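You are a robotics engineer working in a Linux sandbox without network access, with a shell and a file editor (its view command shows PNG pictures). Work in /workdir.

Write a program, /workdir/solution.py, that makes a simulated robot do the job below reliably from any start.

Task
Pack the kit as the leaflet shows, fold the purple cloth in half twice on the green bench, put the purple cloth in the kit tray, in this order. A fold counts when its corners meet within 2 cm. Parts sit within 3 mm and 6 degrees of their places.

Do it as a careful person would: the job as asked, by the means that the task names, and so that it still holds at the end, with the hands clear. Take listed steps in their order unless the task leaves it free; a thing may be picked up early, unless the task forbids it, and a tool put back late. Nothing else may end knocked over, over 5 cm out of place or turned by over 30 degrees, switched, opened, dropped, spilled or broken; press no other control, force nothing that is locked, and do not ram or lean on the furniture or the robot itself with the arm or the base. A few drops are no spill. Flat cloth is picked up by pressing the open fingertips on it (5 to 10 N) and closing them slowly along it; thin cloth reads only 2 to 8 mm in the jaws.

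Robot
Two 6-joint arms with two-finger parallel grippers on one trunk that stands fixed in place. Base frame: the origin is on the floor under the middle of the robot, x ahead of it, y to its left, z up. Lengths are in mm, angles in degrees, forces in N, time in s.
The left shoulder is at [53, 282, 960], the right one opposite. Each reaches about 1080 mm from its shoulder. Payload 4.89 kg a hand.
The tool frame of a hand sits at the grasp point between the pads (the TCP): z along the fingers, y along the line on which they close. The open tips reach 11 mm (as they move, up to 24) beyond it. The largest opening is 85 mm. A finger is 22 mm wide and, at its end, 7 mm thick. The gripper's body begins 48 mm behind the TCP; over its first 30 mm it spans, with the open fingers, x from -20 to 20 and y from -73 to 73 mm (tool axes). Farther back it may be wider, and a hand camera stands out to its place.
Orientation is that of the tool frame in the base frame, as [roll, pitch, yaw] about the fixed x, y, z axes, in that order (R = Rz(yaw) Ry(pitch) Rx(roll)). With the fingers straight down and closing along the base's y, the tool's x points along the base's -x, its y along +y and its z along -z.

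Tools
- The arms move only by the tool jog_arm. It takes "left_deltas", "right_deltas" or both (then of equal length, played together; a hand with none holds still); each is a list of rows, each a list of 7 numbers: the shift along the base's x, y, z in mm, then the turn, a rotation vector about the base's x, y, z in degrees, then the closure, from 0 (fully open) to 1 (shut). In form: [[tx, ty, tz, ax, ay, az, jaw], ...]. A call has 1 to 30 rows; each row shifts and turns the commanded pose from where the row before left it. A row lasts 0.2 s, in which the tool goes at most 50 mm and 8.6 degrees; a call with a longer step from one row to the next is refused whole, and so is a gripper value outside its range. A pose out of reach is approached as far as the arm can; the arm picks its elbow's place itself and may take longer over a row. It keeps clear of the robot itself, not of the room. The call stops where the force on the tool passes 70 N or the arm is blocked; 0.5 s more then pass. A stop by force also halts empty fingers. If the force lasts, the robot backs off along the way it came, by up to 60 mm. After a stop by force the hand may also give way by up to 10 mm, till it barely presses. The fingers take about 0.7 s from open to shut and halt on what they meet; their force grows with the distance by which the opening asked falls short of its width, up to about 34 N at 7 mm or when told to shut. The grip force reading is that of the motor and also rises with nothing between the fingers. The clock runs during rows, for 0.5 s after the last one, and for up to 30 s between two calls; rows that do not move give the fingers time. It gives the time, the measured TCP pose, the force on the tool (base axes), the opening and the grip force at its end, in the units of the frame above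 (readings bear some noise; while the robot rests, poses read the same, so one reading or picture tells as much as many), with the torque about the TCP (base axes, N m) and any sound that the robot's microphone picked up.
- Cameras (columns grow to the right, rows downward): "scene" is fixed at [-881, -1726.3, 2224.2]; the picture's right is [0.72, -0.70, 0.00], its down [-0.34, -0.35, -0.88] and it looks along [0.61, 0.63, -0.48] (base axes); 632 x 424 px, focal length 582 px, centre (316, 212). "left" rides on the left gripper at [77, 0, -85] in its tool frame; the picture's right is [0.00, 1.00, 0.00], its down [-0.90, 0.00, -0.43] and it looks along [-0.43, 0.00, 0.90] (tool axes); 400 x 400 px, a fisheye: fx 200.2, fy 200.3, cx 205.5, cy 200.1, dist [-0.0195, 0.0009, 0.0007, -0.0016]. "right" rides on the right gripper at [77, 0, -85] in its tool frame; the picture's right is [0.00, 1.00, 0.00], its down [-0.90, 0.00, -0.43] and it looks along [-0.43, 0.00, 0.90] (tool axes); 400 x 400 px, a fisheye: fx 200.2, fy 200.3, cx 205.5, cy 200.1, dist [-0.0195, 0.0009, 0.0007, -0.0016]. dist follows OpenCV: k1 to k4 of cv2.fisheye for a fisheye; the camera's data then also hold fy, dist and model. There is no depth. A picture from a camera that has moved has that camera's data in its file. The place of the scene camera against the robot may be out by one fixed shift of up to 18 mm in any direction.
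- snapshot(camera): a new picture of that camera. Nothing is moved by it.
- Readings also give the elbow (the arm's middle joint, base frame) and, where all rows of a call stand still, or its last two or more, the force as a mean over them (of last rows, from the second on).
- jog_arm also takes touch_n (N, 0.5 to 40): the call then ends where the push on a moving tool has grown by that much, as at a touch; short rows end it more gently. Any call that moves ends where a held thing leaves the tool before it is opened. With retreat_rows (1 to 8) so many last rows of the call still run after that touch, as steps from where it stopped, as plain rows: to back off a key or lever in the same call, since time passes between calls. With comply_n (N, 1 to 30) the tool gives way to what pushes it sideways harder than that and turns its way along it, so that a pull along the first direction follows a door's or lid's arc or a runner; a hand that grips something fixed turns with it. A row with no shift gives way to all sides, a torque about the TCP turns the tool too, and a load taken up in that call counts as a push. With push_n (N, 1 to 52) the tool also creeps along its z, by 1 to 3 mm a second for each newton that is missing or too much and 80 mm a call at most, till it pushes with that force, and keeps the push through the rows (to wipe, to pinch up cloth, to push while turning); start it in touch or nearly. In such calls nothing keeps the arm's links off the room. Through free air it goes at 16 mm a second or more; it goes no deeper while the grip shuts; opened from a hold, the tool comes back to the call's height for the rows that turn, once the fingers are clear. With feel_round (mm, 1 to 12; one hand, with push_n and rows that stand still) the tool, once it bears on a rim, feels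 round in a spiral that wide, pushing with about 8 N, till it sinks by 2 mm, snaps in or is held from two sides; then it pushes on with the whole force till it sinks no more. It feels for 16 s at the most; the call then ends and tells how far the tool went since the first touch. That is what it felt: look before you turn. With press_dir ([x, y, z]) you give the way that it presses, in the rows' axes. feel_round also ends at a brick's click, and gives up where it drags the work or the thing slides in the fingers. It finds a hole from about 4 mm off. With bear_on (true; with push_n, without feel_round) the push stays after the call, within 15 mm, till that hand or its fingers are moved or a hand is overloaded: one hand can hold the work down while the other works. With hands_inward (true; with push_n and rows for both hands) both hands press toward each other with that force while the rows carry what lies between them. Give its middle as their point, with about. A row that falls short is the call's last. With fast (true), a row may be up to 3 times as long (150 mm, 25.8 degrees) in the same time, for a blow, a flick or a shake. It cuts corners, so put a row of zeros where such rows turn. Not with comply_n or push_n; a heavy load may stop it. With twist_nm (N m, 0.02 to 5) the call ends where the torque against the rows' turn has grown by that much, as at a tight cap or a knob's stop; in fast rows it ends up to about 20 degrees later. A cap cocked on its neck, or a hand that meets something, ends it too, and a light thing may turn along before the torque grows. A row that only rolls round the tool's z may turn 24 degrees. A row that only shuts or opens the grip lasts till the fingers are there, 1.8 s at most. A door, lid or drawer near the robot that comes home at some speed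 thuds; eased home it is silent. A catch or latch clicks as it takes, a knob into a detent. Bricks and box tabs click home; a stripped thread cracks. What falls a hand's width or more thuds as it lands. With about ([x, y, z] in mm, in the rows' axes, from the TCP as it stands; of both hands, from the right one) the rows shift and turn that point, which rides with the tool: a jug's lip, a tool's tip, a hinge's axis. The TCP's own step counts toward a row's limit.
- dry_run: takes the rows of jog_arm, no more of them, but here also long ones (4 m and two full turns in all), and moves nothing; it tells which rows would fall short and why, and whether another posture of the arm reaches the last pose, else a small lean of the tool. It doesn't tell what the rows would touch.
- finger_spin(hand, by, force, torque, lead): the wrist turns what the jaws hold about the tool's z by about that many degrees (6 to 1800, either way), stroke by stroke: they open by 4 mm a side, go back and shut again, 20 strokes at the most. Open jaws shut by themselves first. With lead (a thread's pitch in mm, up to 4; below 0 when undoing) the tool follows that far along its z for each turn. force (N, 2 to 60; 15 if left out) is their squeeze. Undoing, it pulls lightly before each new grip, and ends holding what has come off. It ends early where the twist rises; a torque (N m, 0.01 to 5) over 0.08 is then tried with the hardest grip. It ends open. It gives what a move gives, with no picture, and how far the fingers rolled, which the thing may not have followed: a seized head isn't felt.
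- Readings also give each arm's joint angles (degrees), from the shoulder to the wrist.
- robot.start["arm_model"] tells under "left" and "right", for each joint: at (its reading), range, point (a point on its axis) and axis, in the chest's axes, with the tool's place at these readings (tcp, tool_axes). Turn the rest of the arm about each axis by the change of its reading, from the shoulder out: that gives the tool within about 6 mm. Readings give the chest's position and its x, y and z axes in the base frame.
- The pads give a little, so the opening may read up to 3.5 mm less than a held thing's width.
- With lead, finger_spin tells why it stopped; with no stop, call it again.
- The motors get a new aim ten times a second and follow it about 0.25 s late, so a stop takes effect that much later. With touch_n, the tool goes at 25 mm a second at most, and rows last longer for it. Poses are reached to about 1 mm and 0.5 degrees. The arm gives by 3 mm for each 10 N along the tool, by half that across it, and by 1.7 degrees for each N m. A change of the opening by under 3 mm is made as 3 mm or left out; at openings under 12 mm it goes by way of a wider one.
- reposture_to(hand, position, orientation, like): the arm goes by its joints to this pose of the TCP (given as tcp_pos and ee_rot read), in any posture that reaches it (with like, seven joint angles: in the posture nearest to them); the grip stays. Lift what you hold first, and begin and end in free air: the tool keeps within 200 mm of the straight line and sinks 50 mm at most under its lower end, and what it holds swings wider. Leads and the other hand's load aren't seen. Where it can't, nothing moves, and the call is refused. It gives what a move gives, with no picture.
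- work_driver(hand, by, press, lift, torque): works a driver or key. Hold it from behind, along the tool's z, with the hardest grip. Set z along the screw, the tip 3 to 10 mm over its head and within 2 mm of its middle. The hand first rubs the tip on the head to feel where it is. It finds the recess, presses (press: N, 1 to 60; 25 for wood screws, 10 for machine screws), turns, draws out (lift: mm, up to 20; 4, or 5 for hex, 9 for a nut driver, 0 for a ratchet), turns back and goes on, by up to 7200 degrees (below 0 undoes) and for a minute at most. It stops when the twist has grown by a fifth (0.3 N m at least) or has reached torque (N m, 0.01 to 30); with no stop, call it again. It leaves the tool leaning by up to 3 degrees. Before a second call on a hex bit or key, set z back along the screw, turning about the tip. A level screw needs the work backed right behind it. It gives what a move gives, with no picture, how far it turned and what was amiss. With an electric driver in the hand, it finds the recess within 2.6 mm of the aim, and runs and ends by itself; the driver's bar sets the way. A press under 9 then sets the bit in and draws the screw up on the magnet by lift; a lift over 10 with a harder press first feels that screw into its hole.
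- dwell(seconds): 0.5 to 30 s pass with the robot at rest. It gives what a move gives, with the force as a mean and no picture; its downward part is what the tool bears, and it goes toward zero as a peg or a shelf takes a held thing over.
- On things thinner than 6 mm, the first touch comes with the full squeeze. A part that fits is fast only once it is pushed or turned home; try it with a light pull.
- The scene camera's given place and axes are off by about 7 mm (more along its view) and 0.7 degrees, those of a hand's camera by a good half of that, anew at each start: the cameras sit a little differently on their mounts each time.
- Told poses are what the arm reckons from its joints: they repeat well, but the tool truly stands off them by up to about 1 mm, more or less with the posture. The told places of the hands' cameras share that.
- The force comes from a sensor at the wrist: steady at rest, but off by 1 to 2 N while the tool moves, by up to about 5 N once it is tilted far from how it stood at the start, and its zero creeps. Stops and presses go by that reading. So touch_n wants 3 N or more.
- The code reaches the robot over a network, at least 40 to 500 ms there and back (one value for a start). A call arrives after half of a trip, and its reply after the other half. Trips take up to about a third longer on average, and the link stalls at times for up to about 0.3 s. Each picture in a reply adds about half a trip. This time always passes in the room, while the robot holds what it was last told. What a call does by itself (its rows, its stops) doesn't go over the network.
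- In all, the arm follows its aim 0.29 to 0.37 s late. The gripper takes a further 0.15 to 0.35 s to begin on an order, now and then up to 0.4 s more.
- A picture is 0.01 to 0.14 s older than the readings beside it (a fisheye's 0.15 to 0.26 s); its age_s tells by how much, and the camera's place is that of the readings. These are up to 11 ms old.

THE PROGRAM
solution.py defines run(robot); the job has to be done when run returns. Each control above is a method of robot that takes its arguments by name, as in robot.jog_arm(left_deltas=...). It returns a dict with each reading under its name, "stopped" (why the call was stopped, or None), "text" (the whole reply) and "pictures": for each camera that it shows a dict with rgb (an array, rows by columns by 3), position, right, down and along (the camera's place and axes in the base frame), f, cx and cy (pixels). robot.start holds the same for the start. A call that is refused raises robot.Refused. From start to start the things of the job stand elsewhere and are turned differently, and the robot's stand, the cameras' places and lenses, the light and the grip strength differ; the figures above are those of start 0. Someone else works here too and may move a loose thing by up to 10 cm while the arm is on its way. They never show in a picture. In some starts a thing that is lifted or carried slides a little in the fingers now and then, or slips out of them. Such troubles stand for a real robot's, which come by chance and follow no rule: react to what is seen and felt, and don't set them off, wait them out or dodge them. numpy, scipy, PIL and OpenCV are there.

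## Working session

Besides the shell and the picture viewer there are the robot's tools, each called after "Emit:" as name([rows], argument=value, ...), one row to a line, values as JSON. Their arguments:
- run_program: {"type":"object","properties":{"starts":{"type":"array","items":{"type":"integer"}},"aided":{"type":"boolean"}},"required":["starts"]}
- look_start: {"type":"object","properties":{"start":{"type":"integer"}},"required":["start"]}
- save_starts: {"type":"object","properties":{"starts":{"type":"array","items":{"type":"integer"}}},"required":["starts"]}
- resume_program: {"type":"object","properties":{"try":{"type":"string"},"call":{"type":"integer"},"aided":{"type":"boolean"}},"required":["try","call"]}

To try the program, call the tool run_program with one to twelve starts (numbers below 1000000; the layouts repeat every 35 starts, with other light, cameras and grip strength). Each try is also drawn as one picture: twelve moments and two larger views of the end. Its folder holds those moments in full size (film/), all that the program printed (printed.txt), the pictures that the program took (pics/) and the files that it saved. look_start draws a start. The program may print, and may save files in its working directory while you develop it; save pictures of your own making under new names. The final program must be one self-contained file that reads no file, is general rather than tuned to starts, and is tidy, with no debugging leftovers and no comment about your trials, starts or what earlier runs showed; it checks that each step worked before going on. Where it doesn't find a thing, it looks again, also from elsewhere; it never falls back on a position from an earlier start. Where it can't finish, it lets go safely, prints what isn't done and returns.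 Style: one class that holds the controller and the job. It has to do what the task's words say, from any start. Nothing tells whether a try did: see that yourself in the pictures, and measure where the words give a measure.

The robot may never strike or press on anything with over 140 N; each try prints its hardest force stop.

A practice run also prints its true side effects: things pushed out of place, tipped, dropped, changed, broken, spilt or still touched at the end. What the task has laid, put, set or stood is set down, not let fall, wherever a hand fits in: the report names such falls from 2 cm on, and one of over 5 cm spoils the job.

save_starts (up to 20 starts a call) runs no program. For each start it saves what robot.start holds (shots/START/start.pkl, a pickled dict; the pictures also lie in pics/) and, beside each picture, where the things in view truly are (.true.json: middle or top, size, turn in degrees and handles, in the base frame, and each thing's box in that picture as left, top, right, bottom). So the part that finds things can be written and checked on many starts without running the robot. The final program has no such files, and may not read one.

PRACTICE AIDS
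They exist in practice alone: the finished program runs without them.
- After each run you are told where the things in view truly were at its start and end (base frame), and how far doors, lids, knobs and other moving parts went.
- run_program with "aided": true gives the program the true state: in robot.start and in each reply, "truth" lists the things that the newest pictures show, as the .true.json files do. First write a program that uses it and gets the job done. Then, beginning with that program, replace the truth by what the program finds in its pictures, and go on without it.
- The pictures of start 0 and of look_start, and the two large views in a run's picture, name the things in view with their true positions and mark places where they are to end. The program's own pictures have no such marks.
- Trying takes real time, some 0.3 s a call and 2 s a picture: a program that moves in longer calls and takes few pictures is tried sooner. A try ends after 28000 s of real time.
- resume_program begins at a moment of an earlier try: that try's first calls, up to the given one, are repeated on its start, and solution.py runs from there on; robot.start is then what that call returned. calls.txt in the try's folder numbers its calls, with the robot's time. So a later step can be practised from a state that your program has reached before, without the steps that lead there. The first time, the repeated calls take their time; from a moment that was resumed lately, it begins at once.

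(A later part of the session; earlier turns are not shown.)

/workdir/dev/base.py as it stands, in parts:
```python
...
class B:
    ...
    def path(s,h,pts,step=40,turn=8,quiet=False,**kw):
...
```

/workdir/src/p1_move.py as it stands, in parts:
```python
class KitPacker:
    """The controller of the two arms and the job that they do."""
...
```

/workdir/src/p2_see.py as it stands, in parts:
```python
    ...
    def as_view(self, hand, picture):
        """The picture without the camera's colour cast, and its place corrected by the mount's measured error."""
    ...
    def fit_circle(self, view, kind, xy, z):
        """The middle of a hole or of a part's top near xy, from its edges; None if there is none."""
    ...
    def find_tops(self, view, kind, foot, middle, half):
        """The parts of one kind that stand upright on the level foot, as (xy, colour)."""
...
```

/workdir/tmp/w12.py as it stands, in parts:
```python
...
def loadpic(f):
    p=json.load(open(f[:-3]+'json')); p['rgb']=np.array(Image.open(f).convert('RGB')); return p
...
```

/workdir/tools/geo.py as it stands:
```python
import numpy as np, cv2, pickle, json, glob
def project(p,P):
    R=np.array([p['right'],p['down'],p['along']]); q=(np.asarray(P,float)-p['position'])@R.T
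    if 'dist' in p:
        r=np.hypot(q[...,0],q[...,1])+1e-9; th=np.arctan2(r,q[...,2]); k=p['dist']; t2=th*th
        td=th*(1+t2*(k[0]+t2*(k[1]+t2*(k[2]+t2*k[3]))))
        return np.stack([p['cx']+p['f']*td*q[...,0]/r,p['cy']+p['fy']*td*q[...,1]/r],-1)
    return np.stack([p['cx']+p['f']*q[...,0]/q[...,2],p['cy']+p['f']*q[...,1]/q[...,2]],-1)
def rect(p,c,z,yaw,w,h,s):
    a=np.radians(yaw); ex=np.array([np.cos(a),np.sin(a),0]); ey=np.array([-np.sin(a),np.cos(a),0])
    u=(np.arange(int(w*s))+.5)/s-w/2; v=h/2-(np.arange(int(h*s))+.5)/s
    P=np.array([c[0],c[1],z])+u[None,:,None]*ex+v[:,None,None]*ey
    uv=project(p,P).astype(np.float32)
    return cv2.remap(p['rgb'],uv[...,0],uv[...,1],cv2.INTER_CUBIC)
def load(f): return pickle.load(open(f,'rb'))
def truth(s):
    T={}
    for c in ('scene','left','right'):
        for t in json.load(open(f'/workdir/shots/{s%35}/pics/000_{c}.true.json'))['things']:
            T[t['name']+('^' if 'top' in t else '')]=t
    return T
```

Emit:
run_program(starts=[212,213,214,215,216,217,218,219,220,221,222,223], aided=false)

```text
start 212: the program ran to its end; ended at 683 s after 428 calls; force stops 0; side effects: none; picture: runs/075_start212/film.png
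truly, at the start (base frame, mm): kit tray middle [779.0, 111.0, 769.0], turned -89.0 degrees; short black spool middle [657.0, -135.0, 766.0], turned 152.0 degrees; short red spool middle [830.0, -134.0, 766.0], turned 54.0 degrees; short teal spool middle [713.0, -239.0, 766.0], turned 142.0 degrees; short purple spool middle [772.0, -304.0, 766.0], turned 49.0 degrees; short white spool middle [888.0, -219.0, 766.0], turned -55.0 degrees; yellow bead tube middle [823.0, -55.0, 768.0], turned -22.0 degrees; pink bead tube middle [740.0, -141.0, 768.0], turned -60.0 degrees; blue bead tube middle [841.0, -277.0, 768.0], turned 10.0 degrees; orange bead tube middle [790.0, -187.0, 768.0], turned 4.0 degrees; green bead tube middle [869.0, -40.0, 768.0], turned 72.0 degrees; purple cloth middle [847.0, 415.0, 741.0], its own corners [[726.0, 569.0, 741.0], [694.0, 310.0, 741.0], [955.0, 272.0, 741.0], [988.0, 530.0, 741.0]], 100% lying open; green bench top [875.0, 310.0, 740.0], turned -90.0 degrees; kit tray top [720.0, 111.0, 745.0], turned -89.0 degrees
truly, at the end (base frame, mm): kit tray middle [779.0, 113.0, 769.0], turned -91.0 degrees; short black spool middle [891.0, 196.0, 790.0], turned 130.0 degrees; short red spool middle [891.0, 154.0, 790.0], turned 68.0 degrees; short teal spool middle [890.0, 113.0, 790.0], turned 166.0 degrees; short purple spool middle [890.0, 71.0, 790.0], turned 68.0 degrees; short white spool middle [889.0, 29.0, 790.0], turned -21.0 degrees; yellow bead tube middle [830.0, 197.0, 773.0], turned -5.0 degrees; pink bead tube middle [830.0, 155.0, 773.0], turned -52.0 degrees; blue bead tube middle [829.0, 113.0, 773.0], turned 4.0 degrees; orange bead tube middle [828.0, 71.0, 773.0], turned -1.0 degrees; green bead tube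 middle [827.0, 29.0, 773.0], turned 52.0 degrees; purple cloth middle [725.0, 125.0, 749.0], its own corners [[656.0, 177.0, 746.0], [662.0, 166.0, 747.0], [660.0, 179.0, 746.0], [656.0, 172.0, 747.0]], 27% lying open; green bench top [875.0, 310.0, 740.0], turned -90.0 degrees; kit tray top [720.0, 114.0, 745.0], turned -91.0 degrees; class kit leaflet middle [1049.0, -61.0, 873.0], turned -89.0 degrees
The kit is packed, and the folded cloth lies in the tray.

start 213: the program ran to its end; ended at 827 s after 427 calls; force stops 0; side effects: none; picture: runs/075_start213/film.png
truly, at the start (base frame, mm): kit tray middle [780.0, 107.0, 769.0], turned -92.0 degrees; short black spool middle [815.0, -190.0, 766.0], turned 113.0 degrees; short red spool middle [784.0, -66.0, 766.0], turned 127.0 degrees; short teal spool middle [698.0, -227.0, 766.0], turned -17.0 degrees; short purple spool middle [847.0, -83.0, 766.0], turned 129.0 degrees; short white spool middle [766.0, -130.0, 766.0], turned -72.0 degrees; yellow bead tube middle [904.0, -166.0, 768.0], turned 63.0 degrees; pink bead tube middle [843.0, -263.0, 768.0], turned -50.0 degrees; blue bead tube middle [669.0, -52.0, 768.0], turned 122.0 degrees; orange bead tube middle [636.0, -245.0, 768.0], turned -24.0 degrees; green bead tube middle [847.0, -136.0, 768.0], turned 96.0 degrees; purple cloth middle [833.0, 392.0, 741.0], its own corners [[661.0, 483.0, 741.0], [736.0, 234.0, 741.0], [990.0, 305.0, 741.0], [916.0, 553.0, 741.0]], 100% lying open; green bench top [875.0, 310.0, 740.0], turned -90.0 degrees; kit tray top [721.0, 109.0, 745.0], turned -92.0 degrees
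truly, at the end (base frame, mm): kit tray middle [781.0, 109.0, 769.0], turned -94.0 degrees; short black spool middle [898.0, 186.0, 790.0], turned 77.0 degrees; short red spool middle [895.0, 144.0, 790.0], turned 131.0 degrees; short teal spool middle [893.0, 103.0, 790.0], turned -67.0 degrees; short purple spool middle [890.0, 61.0, 790.0], turned 119.0 degrees; short white spool middle [887.0, 19.0, 790.0], turned -59.0 degrees; yellow bead tube middle [837.0, 190.0, 773.0], turned 47.0 degrees; pink bead tube middle [833.0, 149.0, 773.0], turned -60.0 degrees; blue bead tube middle [830.0, 105.0, 773.0], turned 117.0 degrees; orange bead tube middle [828.0, 65.0, 773.0], turned -33.0 degrees; green bead tube middle [825.0, 22.0, 773.0], turned 87.0 degrees; purple cloth middle [729.0, 121.0, 749.0], its own corners [[660.0, 175.0, 746.0], [666.0, 166.0, 747.0], [669.0, 174.0, 748.0], [667.0, 170.0, 748.0]], 26% lying open; green bench top [875.0, 310.0, 740.0], turned -90.0 degrees; kit tray top [722.0, 113.0, 745.0], turned -94.0 degrees; class kit leaflet middle [1053.0, -50.0, 873.0], turned -90.0 degrees
The kit is packed, and the folded cloth lies in the tray.

start 214: the program ran to its end; ended at 827 s after 419 calls; force stops 0; side effects: none; picture: runs/075_start214/film.png
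truly, at the start (base frame, mm): kit tray middle [783.0, 128.0, 769.0], turned -90.0 degrees; short black spool middle [699.0, -196.0, 766.0], turned 9.0 degrees; short red spool middle [711.0, -76.0, 766.0], turned 36.0 degrees; short teal spool middle [878.0, -116.0, 766.0], turned -152.0 degrees; short purple spool middle [820.0, -82.0, 766.0], turned 84.0 degrees; short white spool middle [698.0, -271.0, 766.0], turned -112.0 degrees; yellow bead tube middle [752.0, -217.0, 768.0], turned 126.0 degrees; pink bead tube middle [793.0, -282.0, 768.0], turned -140.0 degrees; blue bead tube middle [877.0, -241.0, 768.0], turned 27.0 degrees; orange bead tube middle [875.0, -180.0, 768.0], turned -158.0 degrees; green bead tube middle [753.0, -130.0, 768.0], turned 169.0 degrees; purple cloth middle [797.0, 443.0, 741.0], its own corners [[644.0, 565.0, 741.0], [672.0, 306.0, 741.0], [935.0, 328.0, 741.0], [908.0, 586.0, 741.0]], 100% lying open; green bench top [875.0, 310.0, 740.0], turned -90.0 degrees; kit tray top [724.0, 128.0, 745.0], turned -90.0 degrees
truly, at the end (base frame, mm): kit tray middle [734.0, 85.0, 769.0], turned -90.0 degrees; short black spool middle [846.0, 168.0, 790.0], turned 18.0 degrees; short red spool middle [845.0, 126.0, 790.0], turned 75.0 degrees; short teal spool middle [845.0, 84.0, 790.0], turned -152.0 degrees; short purple spool middle [845.0, 43.0, 790.0], turned 109.0 degrees; short white spool middle [845.0, 1.0, 790.0], turned -92.0 degrees; yellow bead tube middle [785.0, 169.0, 773.0], turned 129.0 degrees; pink bead tube middle [785.0, 127.0, 773.0], turned -146.0 degrees; blue bead tube middle [783.0, 85.0, 773.0], turned 23.0 degrees; orange bead tube middle [784.0, 43.0, 773.0], turned -163.0 degrees; green bead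 tube middle [782.0, 1.0, 773.0], turned 165.0 degrees; purple cloth middle [675.0, 92.0, 750.0], its own corners [[612.0, 148.0, 746.0], [617.0, 139.0, 747.0], [621.0, 141.0, 748.0], [616.0, 143.0, 749.0]], 26% lying open; green bench top [875.0, 310.0, 740.0], turned -90.0 degrees; kit tray top [675.0, 85.0, 745.0], turned -90.0 degrees; class kit leaflet middle [1047.0, -68.0, 873.0], turned -92.0 degrees
The kit is packed, and the folded cloth lies in the tray.

start 215: the program ran to its end; ended at 729 s after 418 calls; force stops 0; side effects: none; picture: runs/075_start215/film.png
truly, at the start (base frame, mm): kit tray middle [769.0, 120.0, 769.0], turned -88.0 degrees; short black spool middle [808.0, -188.0, 766.0], turned 63.0 degrees; short red spool middle [881.0, -42.0, 766.0], turned 159.0 degrees; short teal spool middle [700.0, -291.0, 766.0], turned -154.0 degrees; short purple spool middle [782.0, -41.0, 766.0], turned 101.0 degrees; short white spool middle [712.0, -53.0, 766.0], turned 93.0 degrees; yellow bead tube middle [780.0, -110.0, 768.0], turned -165.0 degrees; pink bead tube middle [661.0, -132.0, 768.0], turned 7.0 degrees; blue bead tube middle [732.0, -184.0, 768.0], turned 63.0 degrees; orange bead tube middle [772.0, -270.0, 768.0], turned 158.0 degrees; green bead tube middle [659.0, -43.0, 768.0], turned -127.0 degrees; purple cloth middle [780.0, 447.0, 741.0], its own corners [[643.0, 586.0, 741.0], [641.0, 326.0, 741.0], [904.0, 317.0, 741.0], [907.0, 576.0, 741.0]], 100% lying open; green bench top [875.0, 310.0, 740.0], turned -90.0 degrees; kit tray top [711.0, 117.0, 745.0], turned -88.0 degrees
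truly, at the end (base frame, mm): kit tray middle [770.0, 121.0, 769.0], turned -89.0 degrees; short black spool middle [879.0, 208.0, 790.0], turned 32.0 degrees; short red spool middle [880.0, 166.0, 790.0], turned 174.0 degrees; short teal spool middle [881.0, 124.0, 790.0], turned -140.0 degrees; short purple spool middle [882.0, 82.0, 790.0], turned 91.0 degrees; short white spool middle [883.0, 40.0, 790.0], turned 88.0 degrees; yellow bead tube middle [818.0, 207.0, 773.0], turned -176.0 degrees; pink bead tube middle [819.0, 165.0, 773.0], turned 7.0 degrees; blue bead tube middle [819.0, 123.0, 773.0], turned 80.0 degrees; orange bead tube middle [821.0, 81.0, 773.0], turned 157.0 degrees; green bead tube middle [821.0, 39.0, 773.0], turned -127.0 degrees; purple cloth middle [714.0, 130.0, 749.0], its own corners [[642.0, 179.0, 746.0], [646.0, 172.0, 747.0], [648.0, 180.0, 748.0], [648.0, 173.0, 749.0]], 27% lying open; green bench top [875.0, 310.0, 740.0], turned -90.0 degrees; kit tray top [711.0, 120.0, 745.0], turned -89.0 degrees; class kit leaflet middle [1044.0, -46.0, 873.0], turned -90.0 degrees
The kit is packed, and the folded cloth lies in the tray.

start 216: the program ran to its end; ended at 285 s after 194 calls; force stops 0; side effects: none; picture: runs/075_start216/film.png
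truly, at the start (base frame, mm): kit tray middle [830.0, 59.0, 769.0], turned -89.0 degrees; short black spool middle [931.0, -146.0, 766.0], turned 156.0 degrees; short red spool middle [837.0, -202.0, 766.0], turned 90.0 degrees; short teal spool middle [833.0, -123.0, 766.0], turned -69.0 degrees; short purple spool middle [706.0, -272.0, 766.0], turned 120.0 degrees; short white spool middle [929.0, -294.0, 766.0], turned -123.0 degrees; yellow bead tube middle [694.0, -192.0, 768.0], turned 175.0 degrees; pink bead tube middle [945.0, -220.0, 768.0], turned -1.0 degrees; blue bead tube middle [753.0, -367.0, 768.0], turned 132.0 degrees; orange bead tube middle [704.0, -147.0, 768.0], turned 87.0 degrees; green bead tube middle [764.0, -269.0, 768.0], turned -136.0 degrees; purple cloth middle [851.0, 364.0, 741.0], its own corners [[701.0, 489.0, 741.0], [724.0, 231.0, 741.0], [986.0, 245.0, 741.0], [966.0, 504.0, 741.0]], 100% lying open; green bench top [925.0, 260.0, 740.0], turned -90.0 degrees; kit tray top [771.0, 58.0, 745.0], turned -89.0 degrees
truly, at the end (base frame, mm): kit tray middle [830.0, 59.0, 769.0], turned -89.0 degrees; short black spool middle [931.0, -146.0, 766.0], turned 156.0 degrees; short red spool middle [837.0, -202.0, 766.0], turned 90.0 degrees; short teal spool middle [833.0, -123.0, 766.0], turned -69.0 degrees; short white spool middle [929.0, -294.0, 766.0], turned -123.0 degrees; yellow bead tube middle [694.0, -192.0, 768.0], turned 175.0 degrees; pink bead tube middle [945.0, -220.0, 768.0], turned -1.0 degrees; blue bead tube middle [753.0, -367.0, 768.0], turned 132.0 degrees; orange bead tube middle [704.0, -147.0, 768.0], turned 87.0 degrees; green bead tube middle [764.0, -269.0, 768.0], turned -136.0 degrees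; purple cloth middle [851.0, 364.0, 741.0], its own corners [[701.0, 489.0, 741.0], [724.0, 231.0, 741.0], [986.0, 245.0, 741.0], [966.0, 504.0, 741.0]], 100% lying open; green bench top [925.0, 260.0, 740.0], turned -90.0 degrees; kit tray top [771.0, 58.0, 745.0], turned -89.0 degrees; class kit leaflet middle [1103.0, -100.0, 873.0], turned -90.0 degrees
Not done: packing the kit, folding the cloth, putting the cloth in the tray (a spool does not go into its place).

start 217: the program ran to its end; ended at 720 s after 431 calls; force stops 0; side effects: none; picture: runs/075_start217/film.png
truly, at the start (base frame, mm): kit tray middle [823.0, 48.0, 769.0], turned -86.0 degrees; short black spool middle [919.0, -148.0, 766.0], turned 176.0 degrees; short red spool middle [838.0, -355.0, 766.0], turned 71.0 degrees; short teal spool middle [937.0, -291.0, 766.0], turned 130.0 degrees; short purple spool middle [704.0, -347.0, 766.0], turned -54.0 degrees; short white spool middle [807.0, -167.0, 766.0], turned 32.0 degrees; yellow bead tube middle [862.0, -112.0, 768.0], turned 70.0 degrees; pink bead tube middle [724.0, -182.0, 768.0], turned -152.0 degrees; blue bead tube middle [765.0, -310.0, 768.0], turned -45.0 degrees; orange bead tube middle [818.0, -236.0, 768.0], turned -161.0 degrees; green bead tube middle [738.0, -257.0, 768.0], turned 172.0 degrees; purple cloth middle [868.0, 353.0, 741.0], its own corners [[769.0, 521.0, 741.0], [702.0, 270.0, 741.0], [955.0, 196.0, 741.0], [1022.0, 446.0, 741.0]], 100% lying open; green bench top [925.0, 260.0, 740.0], turned -90.0 degrees; kit tray top [764.0, 44.0, 745.0], turned -86.0 degrees
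truly, at the end (base frame, mm): kit tray middle [823.0, 49.0, 769.0], turned -86.0 degrees; short black spool middle [929.0, 141.0, 790.0], turned 136.0 degrees; short red spool middle [931.0, 100.0, 790.0], turned 86.0 degrees; short teal spool middle [934.0, 57.0, 790.0], turned 145.0 degrees; short purple spool middle [938.0, 16.0, 790.0], turned -39.0 degrees; short white spool middle [941.0, -26.0, 790.0], turned 22.0 degrees; yellow bead tube middle [866.0, 137.0, 773.0], turned 60.0 degrees; pink bead tube middle [870.0, 95.0, 773.0], turned -112.0 degrees; blue bead tube middle [873.0, 53.0, 773.0], turned -34.0 degrees; orange bead tube middle [876.0, 12.0, 773.0], turned 179.0 degrees; green bead tube middle [879.0, -30.0, 773.0], turned 172.0 degrees; purple cloth middle [767.0, 51.0, 749.0], its own corners [[695.0, 94.0, 746.0], [701.0, 87.0, 747.0], [698.0, 97.0, 747.0], [696.0, 90.0, 748.0]], 27% lying open; green bench top [925.0, 260.0, 740.0], turned -90.0 degrees; kit tray top [764.0, 45.0, 745.0], turned -86.0 degrees; class kit leaflet middle [1091.0, -128.0, 873.0], turned -90.0 degrees
The kit is packed, and the folded cloth lies in the tray.

start 218: the program ran to its end; ended at 682 s after 438 calls; force stops 0; side effects: none; picture: runs/075_start218/film.png
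truly, at the start (base frame, mm): kit tray middle [781.0, 61.0, 769.0], turned -91.0 degrees; short black spool middle [764.0, -240.0, 766.0], turned 116.0 degrees; short red spool middle [798.0, -104.0, 766.0], turned 16.0 degrees; short teal spool middle [669.0, -225.0, 766.0], turned 117.0 degrees; short purple spool middle [672.0, -334.0, 766.0], turned 88.0 degrees; short white spool middle [890.0, -168.0, 766.0], turned -74.0 degrees; yellow bead tube middle [719.0, -325.0, 768.0], turned 85.0 degrees; pink bead tube middle [872.0, -106.0, 768.0], turned -141.0 degrees; blue bead tube middle [799.0, -158.0, 768.0], turned -10.0 degrees; orange bead tube middle [688.0, -98.0, 768.0], turned -77.0 degrees; green bead tube middle [789.0, -343.0, 768.0], turned 167.0 degrees; purple cloth middle [849.0, 367.0, 741.0], its own corners [[759.0, 540.0, 741.0], [679.0, 293.0, 741.0], [928.0, 205.0, 741.0], [1009.0, 452.0, 741.0]], 100% lying open; green bench top [875.0, 260.0, 740.0], turned -90.0 degrees; kit tray top [722.0, 62.0, 745.0], turned -91.0 degrees
truly, at the end (base frame, mm): kit tray middle [780.0, 63.0, 769.0], turned -91.0 degrees; short black spool middle [894.0, 145.0, 790.0], turned 116.0 degrees; short red spool middle [892.0, 103.0, 790.0], turned 6.0 degrees; short teal spool middle [892.0, 61.0, 790.0], turned 136.0 degrees; short purple spool middle [891.0, 19.0, 790.0], turned 154.0 degrees; short white spool middle [891.0, -23.0, 790.0], turned -82.0 degrees; yellow bead tube middle [831.0, 145.0, 773.0], turned 70.0 degrees; pink bead tube middle [831.0, 104.0, 773.0], turned -136.0 degrees; blue bead tube middle [829.0, 63.0, 773.0], turned -16.0 degrees; orange bead tube middle [830.0, 20.0, 773.0], turned -82.0 degrees; green bead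 tube middle [829.0, -22.0, 773.0], turned 162.0 degrees; purple cloth middle [723.0, 67.0, 749.0], its own corners [[656.0, 124.0, 746.0], [661.0, 116.0, 747.0], [661.0, 124.0, 748.0], [661.0, 115.0, 749.0]], 27% lying open; green bench top [875.0, 260.0, 740.0], turned -90.0 degrees; kit tray top [721.0, 64.0, 745.0], turned -91.0 degrees; class kit leaflet middle [1044.0, -106.0, 873.0], turned -89.0 degrees
The kit is packed, and the folded cloth lies in the tray.

start 219: the program ran to its end; ended at 682 s after 457 calls; force stops 0; side effects: none; picture: runs/075_start219/film.png
truly, at the start (base frame, mm): kit tray middle [763.0, 101.0, 769.0], turned -89.0 degrees; short black spool middle [728.0, -266.0, 766.0], turned 62.0 degrees; short red spool middle [700.0, -89.0, 766.0], turned -30.0 degrees; short teal spool middle [643.0, -252.0, 766.0], turned -79.0 degrees; short purple spool middle [807.0, -157.0, 766.0], turned -160.0 degrees; short white spool middle [796.0, -54.0, 766.0], turned -155.0 degrees; yellow bead tube middle [884.0, -267.0, 768.0], turned -77.0 degrees; pink bead tube middle [919.0, -95.0, 768.0], turned 93.0 degrees; blue bead tube middle [855.0, -96.0, 768.0], turned -55.0 degrees; orange bead tube middle [739.0, -176.0, 768.0], turned -131.0 degrees; green bead tube middle [890.0, -179.0, 768.0], turned 70.0 degrees; purple cloth middle [825.0, 412.0, 741.0], its own corners [[669.0, 529.0, 741.0], [704.0, 271.0, 741.0], [966.0, 301.0, 741.0], [932.0, 558.0, 741.0]], 100% lying open; green bench top [875.0, 310.0, 740.0], turned -90.0 degrees; kit tray top [704.0, 100.0, 745.0], turned -89.0 degrees
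truly, at the end (base frame, mm): kit tray middle [764.0, 103.0, 769.0], turned -89.0 degrees; short black spool middle [875.0, 189.0, 790.0], turned 61.0 degrees; short red spool middle [875.0, 147.0, 790.0], turned -15.0 degrees; short teal spool middle [876.0, 105.0, 790.0], turned -59.0 degrees; short purple spool middle [876.0, 63.0, 790.0], turned -95.0 degrees; short white spool middle [877.0, 21.0, 790.0], turned -145.0 degrees; yellow bead tube middle [813.0, 188.0, 773.0], turned -92.0 degrees; pink bead tube middle [814.0, 146.0, 773.0], turned 69.0 degrees; blue bead tube middle [814.0, 104.0, 773.0], turned -35.0 degrees; orange bead tube middle [815.0, 61.0, 773.0], turned -135.0 degrees; green bead tube middle [816.0, 20.0, 773.0], turned 65.0 degrees; purple cloth middle [708.0, 112.0, 749.0], its own corners [[636.0, 163.0, 746.0], [639.0, 156.0, 747.0], [647.0, 166.0, 748.0], [648.0, 157.0, 749.0]], 26% lying open; green bench top [875.0, 310.0, 740.0], turned -90.0 degrees; kit tray top [705.0, 102.0, 745.0], turned -89.0 degrees; class kit leaflet middle [1053.0, -50.0, 873.0], turned -90.0 degrees
The kit is packed, and the folded cloth lies in the tray.

start 220: the program ran to its end; ended at 665 s after 428 calls; force stops 0; side effects: none; picture: runs/075_start220/film.png
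truly, at the start (base frame, mm): kit tray middle [791.0, 38.0, 769.0], turned -93.0 degrees; short black spool middle [895.0, -338.0, 766.0], turned 108.0 degrees; short red spool middle [867.0, -175.0, 766.0], turned 143.0 degrees; short teal spool middle [695.0, -344.0, 766.0], turned 77.0 degrees; short purple spool middle [648.0, -268.0, 766.0], turned 132.0 degrees; short white spool middle [841.0, -240.0, 766.0], turned 33.0 degrees; yellow bead tube middle [751.0, -342.0, 768.0], turned 59.0 degrees; pink bead tube middle [799.0, -136.0, 768.0], turned 101.0 degrees; blue bead tube middle [728.0, -138.0, 768.0], turned -158.0 degrees; orange bead tube middle [622.0, -151.0, 768.0], turned 170.0 degrees; green bead tube middle [780.0, -206.0, 768.0], turned 111.0 degrees; purple cloth middle [824.0, 363.0, 741.0], its own corners [[697.0, 511.0, 741.0], [677.0, 252.0, 741.0], [939.0, 225.0, 741.0], [960.0, 484.0, 741.0]], 100% lying open; green bench top [875.0, 260.0, 740.0], turned -90.0 degrees; kit tray top [732.0, 41.0, 745.0], turned -93.0 degrees
truly, at the end (base frame, mm): kit tray middle [791.0, 40.0, 769.0], turned -94.0 degrees; short black spool middle [908.0, 117.0, 790.0], turned 108.0 degrees; short red spool middle [905.0, 75.0, 790.0], turned 158.0 degrees; short teal spool middle [902.0, 33.0, 790.0], turned 132.0 degrees; short purple spool middle [900.0, -9.0, 790.0], turned 147.0 degrees; short white spool middle [897.0, -51.0, 790.0], turned 33.0 degrees; yellow bead tube middle [847.0, 121.0, 773.0], turned 43.0 degrees; pink bead tube middle [844.0, 79.0, 773.0], turned 85.0 degrees; blue bead tube middle [842.0, 37.0, 773.0], turned -137.0 degrees; orange bead tube middle [837.0, -5.0, 773.0], turned 165.0 degrees; green bead tube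 middle [836.0, -48.0, 773.0], turned 106.0 degrees; purple cloth middle [732.0, 52.0, 749.0], its own corners [[668.0, 105.0, 746.0], [670.0, 97.0, 747.0], [675.0, 113.0, 748.0], [668.0, 98.0, 749.0]], 27% lying open; green bench top [875.0, 260.0, 740.0], turned -90.0 degrees; kit tray top [732.0, 44.0, 745.0], turned -94.0 degrees; class kit leaflet middle [1053.0, -100.0, 873.0], turned -90.0 degrees
The kit is packed, and the folded cloth lies in the tray.

start 221: the program ran to its end; ended at 319 s after 250 calls; force stops 0; side effects: none; picture: runs/075_start221/film.png
truly, at the start (base frame, mm): kit tray middle [838.0, 61.0, 769.0], turned -87.0 degrees; short black spool middle [778.0, -203.0, 766.0], turned -164.0 degrees; short red spool middle [791.0, -266.0, 766.0], turned -4.0 degrees; short teal spool middle [949.0, -198.0, 766.0], turned 108.0 degrees; short purple spool middle [712.0, -352.0, 766.0], turned 175.0 degrees; short white spool middle [720.0, -154.0, 766.0], turned -90.0 degrees; yellow bead tube middle [911.0, -271.0, 768.0], turned 3.0 degrees; pink bead tube middle [839.0, -313.0, 768.0], turned 7.0 degrees; blue bead tube middle [793.0, -130.0, 768.0], turned -155.0 degrees; orange bead tube middle [654.0, -172.0, 768.0], turned -102.0 degrees; green bead tube middle [918.0, -139.0, 768.0], turned -140.0 degrees; purple cloth middle [866.0, 339.0, 741.0], its own corners [[721.0, 471.0, 741.0], [732.0, 211.0, 741.0], [996.0, 217.0, 741.0], [986.0, 475.0, 741.0]], 100% lying open; green bench top [925.0, 260.0, 740.0], turned -90.0 degrees; kit tray top [779.0, 58.0, 745.0], turned -87.0 degrees
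truly, at the end (base frame, mm): kit tray middle [838.0, 62.0, 769.0], turned -87.0 degrees; short black spool middle [945.0, 152.0, 790.0], turned 146.0 degrees; short red spool middle [947.0, 110.0, 790.0], turned 16.0 degrees; short teal spool middle [953.0, -280.0, 766.0], turned 109.0 degrees; short purple spool middle [712.0, -352.0, 766.0], turned 175.0 degrees; short white spool middle [720.0, -154.0, 766.0], turned -90.0 degrees; yellow bead tube middle [911.0, -271.0, 768.0], turned 3.0 degrees; pink bead tube middle [839.0, -313.0, 768.0], turned 7.0 degrees; blue bead tube middle [793.0, -130.0, 768.0], turned -155.0 degrees; orange bead tube middle [654.0, -172.0, 768.0], turned -102.0 degrees; green bead tube middle [918.0, -139.0, 768.0], turned -140.0 degrees; purple cloth middle [866.0, 339.0, 741.0], its own corners [[721.0, 471.0, 741.0], [732.0, 211.0, 741.0], [996.0, 217.0, 741.0], [986.0, 475.0, 741.0]], 100% lying open; green bench top [925.0, 260.0, 740.0], turned -90.0 degrees; kit tray top [779.0, 59.0, 745.0], turned -87.0 degrees; class kit leaflet middle [1103.0, -100.0, 873.0], turned -90.0 degrees
Not done: packing the kit, folding the cloth, putting the cloth in the tray (a spool does not go into its place).

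start 222: the program ran to its end; ended at 686 s after 424 calls; force stops 0; side effects: none; picture: runs/075_start222/film.png
truly, at the start (base frame, mm): kit tray middle [835.0, 112.0, 769.0], turned -92.0 degrees; short black spool middle [750.0, -233.0, 766.0], turned 18.0 degrees; short red spool middle [928.0, -169.0, 766.0], turned -122.0 degrees; short teal spool middle [708.0, -45.0, 766.0], turned 86.0 degrees; short purple spool middle [872.0, -255.0, 766.0], turned -27.0 degrees; short white spool middle [798.0, -87.0, 766.0], turned -110.0 degrees; yellow bead tube middle [697.0, -111.0, 768.0], turned -39.0 degrees; pink bead tube middle [820.0, -145.0, 768.0], turned -135.0 degrees; blue bead tube middle [691.0, -239.0, 768.0], turned 149.0 degrees; orange bead tube middle [956.0, -106.0, 768.0], turned -80.0 degrees; green bead tube middle [748.0, -137.0, 768.0], turned 0.0 degrees; purple cloth middle [848.0, 364.0, 741.0], its own corners [[701.0, 492.0, 741.0], [717.0, 233.0, 741.0], [981.0, 244.0, 741.0], [965.0, 502.0, 741.0]], 100% lying open; green bench top [925.0, 310.0, 740.0], turned -90.0 degrees; kit tray top [776.0, 114.0, 745.0], turned -92.0 degrees
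truly, at the end (base frame, mm): kit tray middle [836.0, 112.0, 769.0], turned -93.0 degrees; short black spool middle [952.0, 191.0, 790.0], turned -50.0 degrees; short red spool middle [950.0, 149.0, 790.0], turned -132.0 degrees; short teal spool middle [947.0, 107.0, 790.0], turned 81.0 degrees; short purple spool middle [946.0, 65.0, 790.0], turned -23.0 degrees; short white spool middle [943.0, 23.0, 790.0], turned -155.0 degrees; yellow bead tube middle [891.0, 194.0, 773.0], turned -38.0 degrees; pink bead tube middle [888.0, 152.0, 773.0], turned -145.0 degrees; blue bead tube middle [887.0, 110.0, 773.0], turned 143.0 degrees; orange bead tube middle [884.0, 68.0, 773.0], turned -86.0 degrees; green bead tube middle [882.0, 26.0, 773.0], turned -6.0 degrees; purple cloth middle [782.0, 119.0, 749.0], its own corners [[721.0, 171.0, 746.0], [725.0, 161.0, 747.0], [720.0, 177.0, 746.0], [716.0, 169.0, 747.0]], 28% lying open; green bench top [925.0, 310.0, 740.0], turned -90.0 degrees; kit tray top [777.0, 115.0, 745.0], turned -93.0 degrees; class kit leaflet middle [1103.0, -38.0, 873.0], turned -90.0 degrees
The kit is packed, and the folded cloth lies in the tray.

start 223: the program ran to its end; ended at 748 s after 435 calls; force stops 0; side effects: none; picture: runs/075_start223/film.png
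truly, at the start (base frame, mm): kit tray middle [783.0, 112.0, 769.0], turned -88.0 degrees; short black spool middle [900.0, -197.0, 766.0], turned -44.0 degrees; short red spool middle [671.0, -99.0, 766.0], turned -89.0 degrees; short teal spool middle [915.0, -287.0, 766.0], turned -9.0 degrees; short purple spool middle [756.0, -126.0, 766.0], turned 64.0 degrees; short white spool middle [699.0, -291.0, 766.0], turned -132.0 degrees; yellow bead tube middle [863.0, -48.0, 768.0], turned 137.0 degrees; pink bead tube middle [755.0, -59.0, 768.0], turned -87.0 degrees; blue bead tube middle [822.0, -291.0, 768.0], turned 13.0 degrees; orange bead tube middle [756.0, -227.0, 768.0], turned -50.0 degrees; green bead tube middle [839.0, -138.0, 768.0], turned -128.0 degrees; purple cloth middle [789.0, 409.0, 741.0], its own corners [[698.0, 582.0, 741.0], [619.0, 334.0, 741.0], [869.0, 249.0, 741.0], [948.0, 495.0, 741.0]], 100% lying open; green bench top [875.0, 310.0, 740.0], turned -90.0 degrees; kit tray top [724.0, 111.0, 745.0], turned -88.0 degrees
truly, at the end (base frame, mm): kit tray middle [782.0, 113.0, 769.0], turned -88.0 degrees; short black spool middle [891.0, 200.0, 790.0], turned -59.0 degrees; short red spool middle [893.0, 159.0, 790.0], turned -80.0 degrees; short teal spool middle [894.0, 116.0, 790.0], turned 5.0 degrees; short purple spool middle [895.0, 74.0, 790.0], turned 83.0 degrees; short white spool middle [896.0, 33.0, 790.0], turned -112.0 degrees; yellow bead tube middle [829.0, 199.0, 773.0], turned 122.0 degrees; pink bead tube middle [831.0, 157.0, 773.0], turned -92.0 degrees; blue bead tube middle [832.0, 115.0, 773.0], turned 7.0 degrees; orange bead tube middle [833.0, 73.0, 773.0], turned -56.0 degrees; green bead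 tube middle [834.0, 31.0, 773.0], turned -133.0 degrees; purple cloth middle [724.0, 118.0, 750.0], its own corners [[662.0, 166.0, 747.0], [666.0, 156.0, 747.0], [664.0, 160.0, 748.0], [658.0, 165.0, 748.0]], 26% lying open; green bench top [875.0, 310.0, 740.0], turned -90.0 degrees; kit tray top [723.0, 111.0, 745.0], turned -88.0 degrees; class kit leaflet middle [1053.0, -50.0, 873.0], turned -90.0 degrees
The kit is packed, and the folded cloth lies in the tray.
```

```bash
cd /workdir; mkdir -p keep; cp solution.py keep/solution_075.py; cp -r src keep/src_075; ls runs/075_start216 runs/075_start216/pics | head -80; sed -n 1,200p runs/075_start216/calls.txt | cut -c1-200 | sed -n 40,100p
```

```text
runs/075_start216:
calls.txt
film
film.png
pics
printed.txt
solution.py

runs/075_start216/pics:
000_left.json
000_left.png
000_right.json
000_right.png
000_scene.json
000_scene.png
003_left.json
003_left.png
007_left.json
007_left.png
011_left.json
011_left.png
014_left.json
014_left.png
019_right.json
019_right.png
023_right.json
023_right.png
027_right.json
027_right.png
030_right.json
030_right.png
034_right.json
034_right.png
038_right.json
038_right.png
041_right.json
041_right.png
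045_right.json
045_right.png
050_right.json
050_right.png
053_right.json
053_right.png
058_right.json
058_right.png
062_right.json
062_right.png
066_right.json
066_right.png
071_right.json
071_right.png
074_right.json
074_right.png
079_right.json
079_right.png
083_right.json
083_right.png
087_right.json
087_right.png
092_right.json
092_right.png
095_right.json
095_right.png
100_right.json
100_right.png
104_right.json
104_right.png
107_right.json
107_right.png
111_right.json
111_right.png
114_right.json
114_right.png
119_right.json
119_right.png
122_right.json
122_right.png
127_right.json
127_right.png
130_right.json
40 59.7 s dwell
41 59.9 s snapshot
42 61.5 s jog_arm
43 62.7 s dwell
44 63.0 s snapshot
45 64.9 s jog_arm
46 67.6 s jog_arm
47 68.8 s dwell
48 69.0 s snapshot
49 73.3 s jog_arm
50 74.6 s dwell
51 74.9 s snapshot
52 79.1 s jog_arm
53 80.3 s dwell
54 80.6 s snapshot
55 82.8 s jog_arm
56 84.9 s jog_arm
57 86.1 s dwell
58 86.3 s snapshot
59 87.9 s jog_arm
60 89.2 s dwell
61 89.4 s snapshot
62 91.1 s jog_arm
63 93.9 s jog_arm
64 95.2 s dwell
65 95.5 s snapshot
66 99.2 s jog_arm
67 100.5 s dwell
68 100.7 s snapshot
69 104.5 s jog_arm
70 105.7 s dwell
71 106.0 s snapshot
72 108.2 s jog_arm
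73 110.3 s jog_arm
74 111.5 s dwell
75 111.8 s snapshot
76 113.4 s jog_arm
77 114.6 s dwell
78 114.9 s snapshot
79 116.7 s jog_arm
80 119.7 s jog_arm
81 121.0 s dwell
82 121.3 s snapshot
83 124.8 s jog_arm
84 126.1 s dwell
85 126.4 s snapshot
86 129.4 s jog_arm
87 130.7 s dwell
88 130.9 s snapshot
89 132.7 s jog_arm
90 133.9 s dwell
91 134.2 s snapshot
92 136.0 s jog_arm
93 137.3 s dwell
94 137.5 s snapshot
95 138.9 s jog_arm
96 140.9 s jog_arm
97 142.1 s dwell
98 142.3 s snapshot
99 144.9 s jog_arm
100 146.2 s dwell
```

```bash
cd /workdir; cat tools/va.py; cat tools/mont.py; for f in runs/075_start216/pics/*right.json; do python - "$f" <<'E'
import sys,json,numpy as np
p=json.load(open(sys.argv[1])); print(sys.argv[1].split('/')[-1],np.round(p['position']),np.round(p['along'],2))
E
done | head -40
```

```text
import sys,glob; sys.path[:0]=['/workdir/tools']
from geo import *; from mont import mont
# va.py dir cols scale [tags] : all pictures of a try
ims=[];labs=[]
for f in sorted(glob.glob(f'/workdir/runs/{sys.argv[1]}/v*.pkl')):
    if sys.argv[4:] and not any(t in f for t in sys.argv[4:]): continue
    p=load(f); im=p['rgb']
    if p['cam']=='scene':
        c=project(p,[680,330,780]).astype(int); im=cv2.resize(im[c[1]-45:c[1]+45,c[0]-45:c[0]+45],(400,400),interpolation=cv2.INTER_CUBIC)
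    ims.append(im); labs.append(f.split('/')[-1][1:-4])
mont(ims,'/workdir/tmp/a.png',int(sys.argv[2]),float(sys.argv[3]),labels=labs)
import sys
from PIL import Image, ImageDraw
def mont(files,out,cols,scale=1,crop=None,labels=None):
    ims=[Image.open(f).convert('RGB') if isinstance(f,str) else Image.fromarray(f) for f in files]
    if crop: ims=[i.crop(crop) for i in ims]
    if scale!=1: ims=[i.resize((int(i.width*scale),int(i.height*scale)),Image.BICUBIC) for i in ims]
    w=max(i.width for i in ims);h=max(i.height for i in ims)
    rows=(len(ims)+cols-1)//cols
    M=Image.new('RGB',(w*cols,h*rows))
    for k,i in enumerate(ims):
        lab=labels[k] if labels else (files[k][-32:] if isinstance(files[k],str) else str(k))
        d=ImageDraw.Draw(i); d.text((3,3),str(lab),fill=(255,255,0))
        M.paste(i,(k%cols*w,k//cols*h))
    M.save(out)
if __name__=='__main__':
    mont(sys.argv[4:],sys.argv[1],int(sys.argv[2]),float(sys.argv[3]))
000_right.json [ 504. -246. 1122.] [ 0.43  0.   -0.9 ]
019_right.json [ 820.   29. 1019.] [-0.   -0.01 -1.  ]
023_right.json [867.  23. 949.] [-0.02  0.08 -1.  ]
027_right.json [857.  34. 950.] [ 0.2   0.2  -0.96]
030_right.json [817.  94. 989.] [-0.14 -0.23 -0.96]
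034_right.json [ 762. -190. 1060.] [-0.02 -0.   -1.  ]
038_right.json [ 790. -290. 1010.] [-0.   -0.01 -1.  ]
041_right.json [ 916. -221.  965.] [ 0.44  0.22 -0.87]
045_right.json [ 912. -270.  965.] [ 0.45  0.2  -0.87]
050_right.json [ 932. -146.  976.] [-0.01  0.25 -0.97]
053_right.json [ 931. -145.  931.] [-0.    0.25 -0.97]
058_right.json [ 761. -191. 1059.] [-0.01 -0.   -1.  ]
062_right.json [ 791. -290. 1010.] [-0.   -0.01 -1.  ]
066_right.json [ 932. -146.  960.] [-0.01 -0.   -1.  ]
071_right.json [ 932. -145.  975.] [-0.    0.25 -0.97]
074_right.json [ 932. -146.  931.] [-0.    0.25 -0.97]
079_right.json [ 761. -190. 1059.] [-0.01 -0.   -1.  ]
083_right.json [ 790. -290. 1009.] [-0.   -0.01 -1.  ]
087_right.json [ 931. -148.  960.] [-0.01 -0.   -1.  ]
092_right.json [ 931. -144.  975.] [-0.03  0.25 -0.97]
095_right.json [ 931. -146.  931.] [-0.02  0.25 -0.97]
100_right.json [ 761. -190. 1060.] [-0.01 -0.01 -1.  ]
104_right.json [ 790. -290. 1009.] [-0.01 -0.   -1.  ]
107_right.json [ 932. -146.  959.] [-0.01 -0.   -1.  ]
111_right.json [ 835. -204.  959.] [-0.01 -0.01 -1.  ]
114_right.json [ 688. -161.  960.] [-0.01 -0.01 -1.  ]
119_right.json [ 931. -146.  975.] [-0.    0.26 -0.97]
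122_right.json [ 932. -144.  932.] [-0.01  0.25 -0.97]
127_right.json [ 761. -190. 1060.] [-0.01 -0.   -1.  ]
130_right.json [ 790. -290. 1009.] [-0.   -0.01 -1.  ]
134_right.json [ 931. -148.  960.] [-0.01 -0.   -1.  ]
137_right.json [ 833. -198.  959.] [-0.01 -0.01 -1.  ]
141_right.json [ 688. -161.  959.] [-0.01 -0.   -1.  ]
145_right.json [ 930. -146.  976.] [-0.    0.25 -0.97]
149_right.json [ 932. -146.  930.] [-0.    0.25 -0.97]
153_right.json [ 760. -191. 1060.] [-0.01  0.   -1.  ]
157_right.json [ 790. -290. 1010.] [ 0.   -0.01 -1.  ]
160_right.json [ 932. -146.  959.] [-0.01 -0.01 -1.  ]
165_right.json [ 932. -145.  975.] [-0.03  0.25 -0.97]
168_right.json [ 931. -145.  931.] [-0.02  0.25 -0.97]Exception ignored on flushing sys.stdout:
BrokenPipeError: [Errno 32] Broken pipe
Exception ignored on flushing sys.stdout:
BrokenPipeError: [Errno 32] Broken pipe
Exception ignored on flushing sys.stdout:
BrokenPipeError: [Errno 32] Broken pipe
Exception ignored on flushing sys.stdout:
BrokenPipeError: [Errno 32] Broken pipe
Exception ignored on flushing sys.stdout:
BrokenPipeError: [Errno 32] Broken pipe
Exception ignored on flushing sys.stdout:
BrokenPipeError: [Errno 32] Broken pipe
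Exception ignored on flushing sys.stdout:
BrokenPipeError: [Errno 32] Broken pipe
Exception ignored on flushing sys.stdout:
BrokenPipeError: [Errno 32] Broken pipe
Exception ignored on flushing sys.stdout:
BrokenPipeError: [Errno 32] Broken pipe
Exception ignored on flushing sys.stdout:
BrokenPipeError: [Errno 32] Broken pipe
Exception ignored on flushing sys.stdout:
BrokenPipeError: [Errno 32] Broken pipe
Exception ignored on flushing sys.stdout:
BrokenPipeError: [Errno 32] Broken pipe
Exception ignored on flushing sys.stdout:
BrokenPipeError: [Errno 32] Broken pipe
Exception ignored on flushing sys.stdout:
BrokenPipeError: [Errno 32] Broken pipe
Exception ignored on flushing sys.stdout:
BrokenPipeError: [Errno 32] Broken pipe
```

```bash
cd /workdir; P=runs/075_start216/pics; python - <<'E'
import glob,json,numpy as np
for f in sorted(glob.glob('/workdir/runs/075_start221/pics/*right.json'))[8:40]:
    p=json.load(open(f)); print(f.split('/')[-1],np.round(p['position']),np.round(p['along'],2))
E
python tools/mont.py tmp/a.png 3 1.3 $P/050_right.png $P/053_right.png $P/074_right.png $P/095_right.png $P/122_right.png $P/149_right.png
```

```text
045_right.json [ 869. -190. 1010.] [-0. -0. -1.]
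048_right.json [ 660. -259. 1010.] [-0.01 -0.   -1.  ]
052_right.json [ 918. -221.  965.] [ 0.45  0.21 -0.87]
057_right.json [ 779. -212.  975.] [-0.05  0.33 -0.94]
060_right.json [ 780. -213.  931.] [-0.06  0.33 -0.94]
072_right.json [823.  75. 989.] [ 0.21  0.26 -0.94]
083_right.json [939. 144. 980.] [ 0.21  0.25 -0.94]
087_right.json [ 780. -276.  975.] [ 0.24  0.24 -0.94]
090_right.json [ 780. -277.  935.] [ 0.24  0.24 -0.94]
102_right.json [844.  15. 993.] [ 0.14  0.31 -0.94]
113_right.json [940.  97. 986.] [ 0.14  0.3  -0.94]
117_right.json [ 945. -207.  975.] [ 0.11  0.31 -0.94]
121_right.json [ 760. -190. 1060.] [-0.01 -0.   -1.  ]
125_right.json [ 790. -289. 1009.] [-0.   -0.01 -1.  ]
128_right.json [ 953. -280.  959.] [-0.01 -0.01 -1.  ]
133_right.json [ 949. -290.  976.] [ 0.09  0.32 -0.94]
136_right.json [ 950. -290.  930.] [ 0.08  0.33 -0.94]
144_right.json [ 760. -189. 1059.] [-0.01 -0.   -1.  ]
148_right.json [ 790. -290. 1009.] [-0.   -0.01 -1.  ]
151_right.json [ 952. -280.  960.] [-0.01 -0.01 -1.  ]
155_right.json [ 950. -290.  976.] [ 0.09  0.32 -0.94]
159_right.json [ 950. -290.  931.] [ 0.08  0.32 -0.94]
167_right.json [ 759. -189. 1060.] [-0.   -0.01 -1.  ]
170_right.json [ 790. -290. 1009.] [-0.01 -0.01 -1.  ]
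173_right.json [ 951. -280.  960.] [-0. -0. -1.]
178_right.json [ 949. -290.  975.] [ 0.08  0.32 -0.94]
181_right.json [ 949. -289.  931.] [ 0.09  0.32 -0.94]
189_right.json [ 760. -189. 1059.] [-0.   -0.01 -1.  ]
192_right.json [ 790. -289. 1009.] [-0.   -0.01 -1.  ]
196_right.json [ 951. -280.  959.] [-0. -0. -1.]
200_right.json [ 948. -290.  975.] [ 0.09  0.32 -0.94]
203_right.json [ 950. -290.  931.] [ 0.08  0.32 -0.94]
```

View /workdir/tmp/a.png

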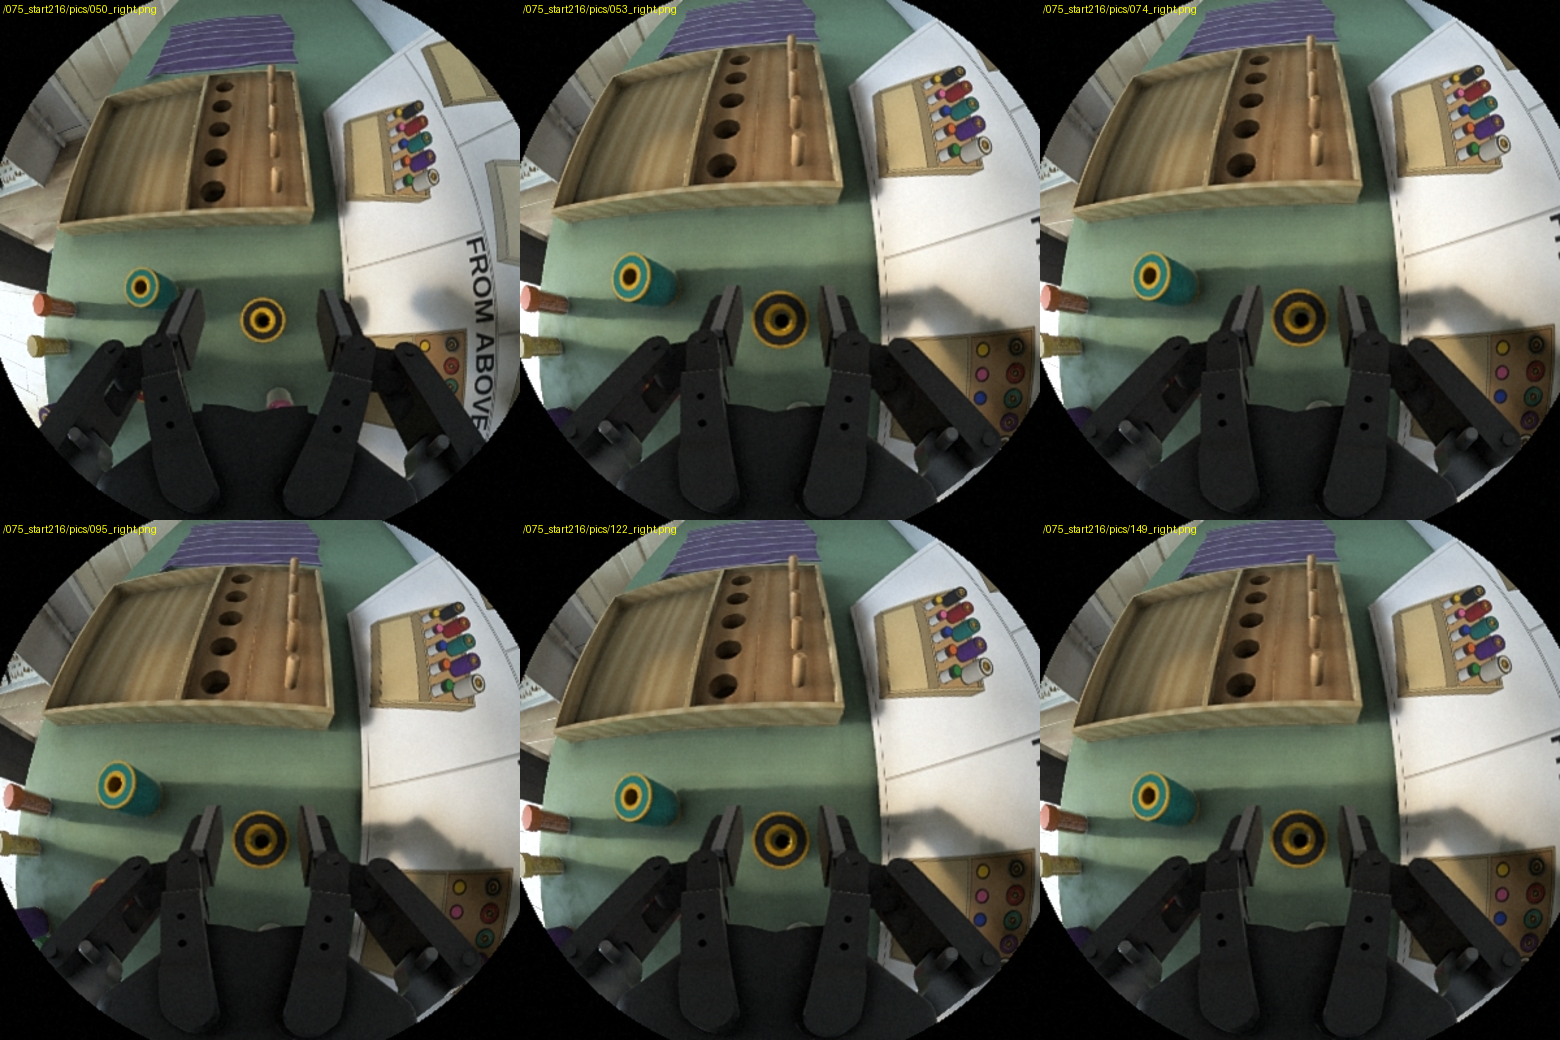

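```bash
cd /workdir; cat > tmp/w21.py <<'E'
import sys,glob,json; sys.path[:0]=['/workdir','/workdir/tools','/workdir/tmp']
import numpy as np, solution as S
from w12 import loadpic
d='/workdir/runs/075_start216/pics/'
k=S.KitPacker.__new__(S.KitPacker); k.mount={'right':np.zeros(6)}; k.gains={}
k.as_view('right',loadpic(d+'019_right.png')); print(k.gains)
for n in (34,38,50,53,66,71,74,95,122):
    v=k.as_view('right',loadpic(d+'%03d_right.png'%n))
    t=k.find_tops(v,'spool',740,np.array([830,-200.]) if n in(34,38) else np.array([931,-146.]),200 if n in(34,38) else 25)
    print(n,[(np.round(a,1),np.round(b,2)) for a,b in t])
    if not t: print('  fit',k.fit_circle(v,'spool',np.array([931,-146.]),792))
E
python tmp/w21.py; sed -n 129,147p runs/075_start221/calls.txt;  P=runs/075_start221/pics; python tools/mont.py tmp/a.png 3 1.3 $P/117_right.png $P/128_right.png $P/133_right.png $P/136_right.png $P/159_right.png $P/181_right.png
```

```text
{'right': array([1.01, 1.  , 1.  ], dtype=float32)}
34 [(array([ 834.7, -196.1]), array([ 0.97, -0.26, -0.57], dtype=float32)), (array([ 830.6, -119. ]), array([-0.63, -0.19, -0.43], dtype=float32)), (array([ 707. , -265.3]), array([ 0.37,  0.59, -0.48], dtype=float32)), (array([ 926.7, -141.5]), array([ 0.3 , -1.11, -1.3 ], dtype=float32)), (array([ 924.6, -285.9]), array([ 0.04, -0.11,  0.21], dtype=float32))]
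38 [(array([ 831. , -200.2]), array([ 0.99, -0.17, -0.55], dtype=float32)), (array([ 827.2, -123.4]), array([-0.62, -0.19, -0.48], dtype=float32)), (array([ 703.9, -268.9]), array([ 0.36,  0.68, -0.45], dtype=float32)), (array([ 920.6, -289.8]), array([ 0.02, -0.07,  0.25], dtype=float32)), (array([ 922.9, -145.9]), array([ 0.3 , -1.12, -1.37], dtype=float32))]
50 [(array([ 926.8, -141.4]), array([ 0.03, -0.07, -1.12], dtype=float32))]
53 [(array([ 927. , -141.5]), array([-0.  , -0.01, -0.77], dtype=float32))]
66 [(array([ 929.6, -140.8]), array([ 0.03, -0.07, -1.09], dtype=float32))]
71 [(array([ 927. , -141.4]), array([ 0.04, -0.07, -1.1 ], dtype=float32))]
74 [(array([ 927.4, -141.6]), array([ 0.01,  0.02, -0.81], dtype=float32))]
95 [(array([ 926.7, -142. ]), array([-0.01, -0.01, -0.82], dtype=float32))]
122 [(array([ 927.2, -141.3]), array([-0.01, -0.03, -0.77], dtype=float32))]
129 170.8 s jog_arm
130 171.9 s dwell
131 172.0 s snapshot
132 173.4 s jog_arm
133 174.6 s dwell
134 174.7 s snapshot
135 175.7 s jog_arm
136 177.0 s jog_arm
137 178.2 s jog_arm
138 179.7 s jog_arm
139 181.8 s jog_arm
140 182.9 s dwell
141 183.1 s snapshot
142 186.7 s jog_arm
143 187.8 s dwell
144 187.9 s snapshot
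145 190.6 s jog_arm
146 191.7 s dwell
147 191.8 s snapshot
```

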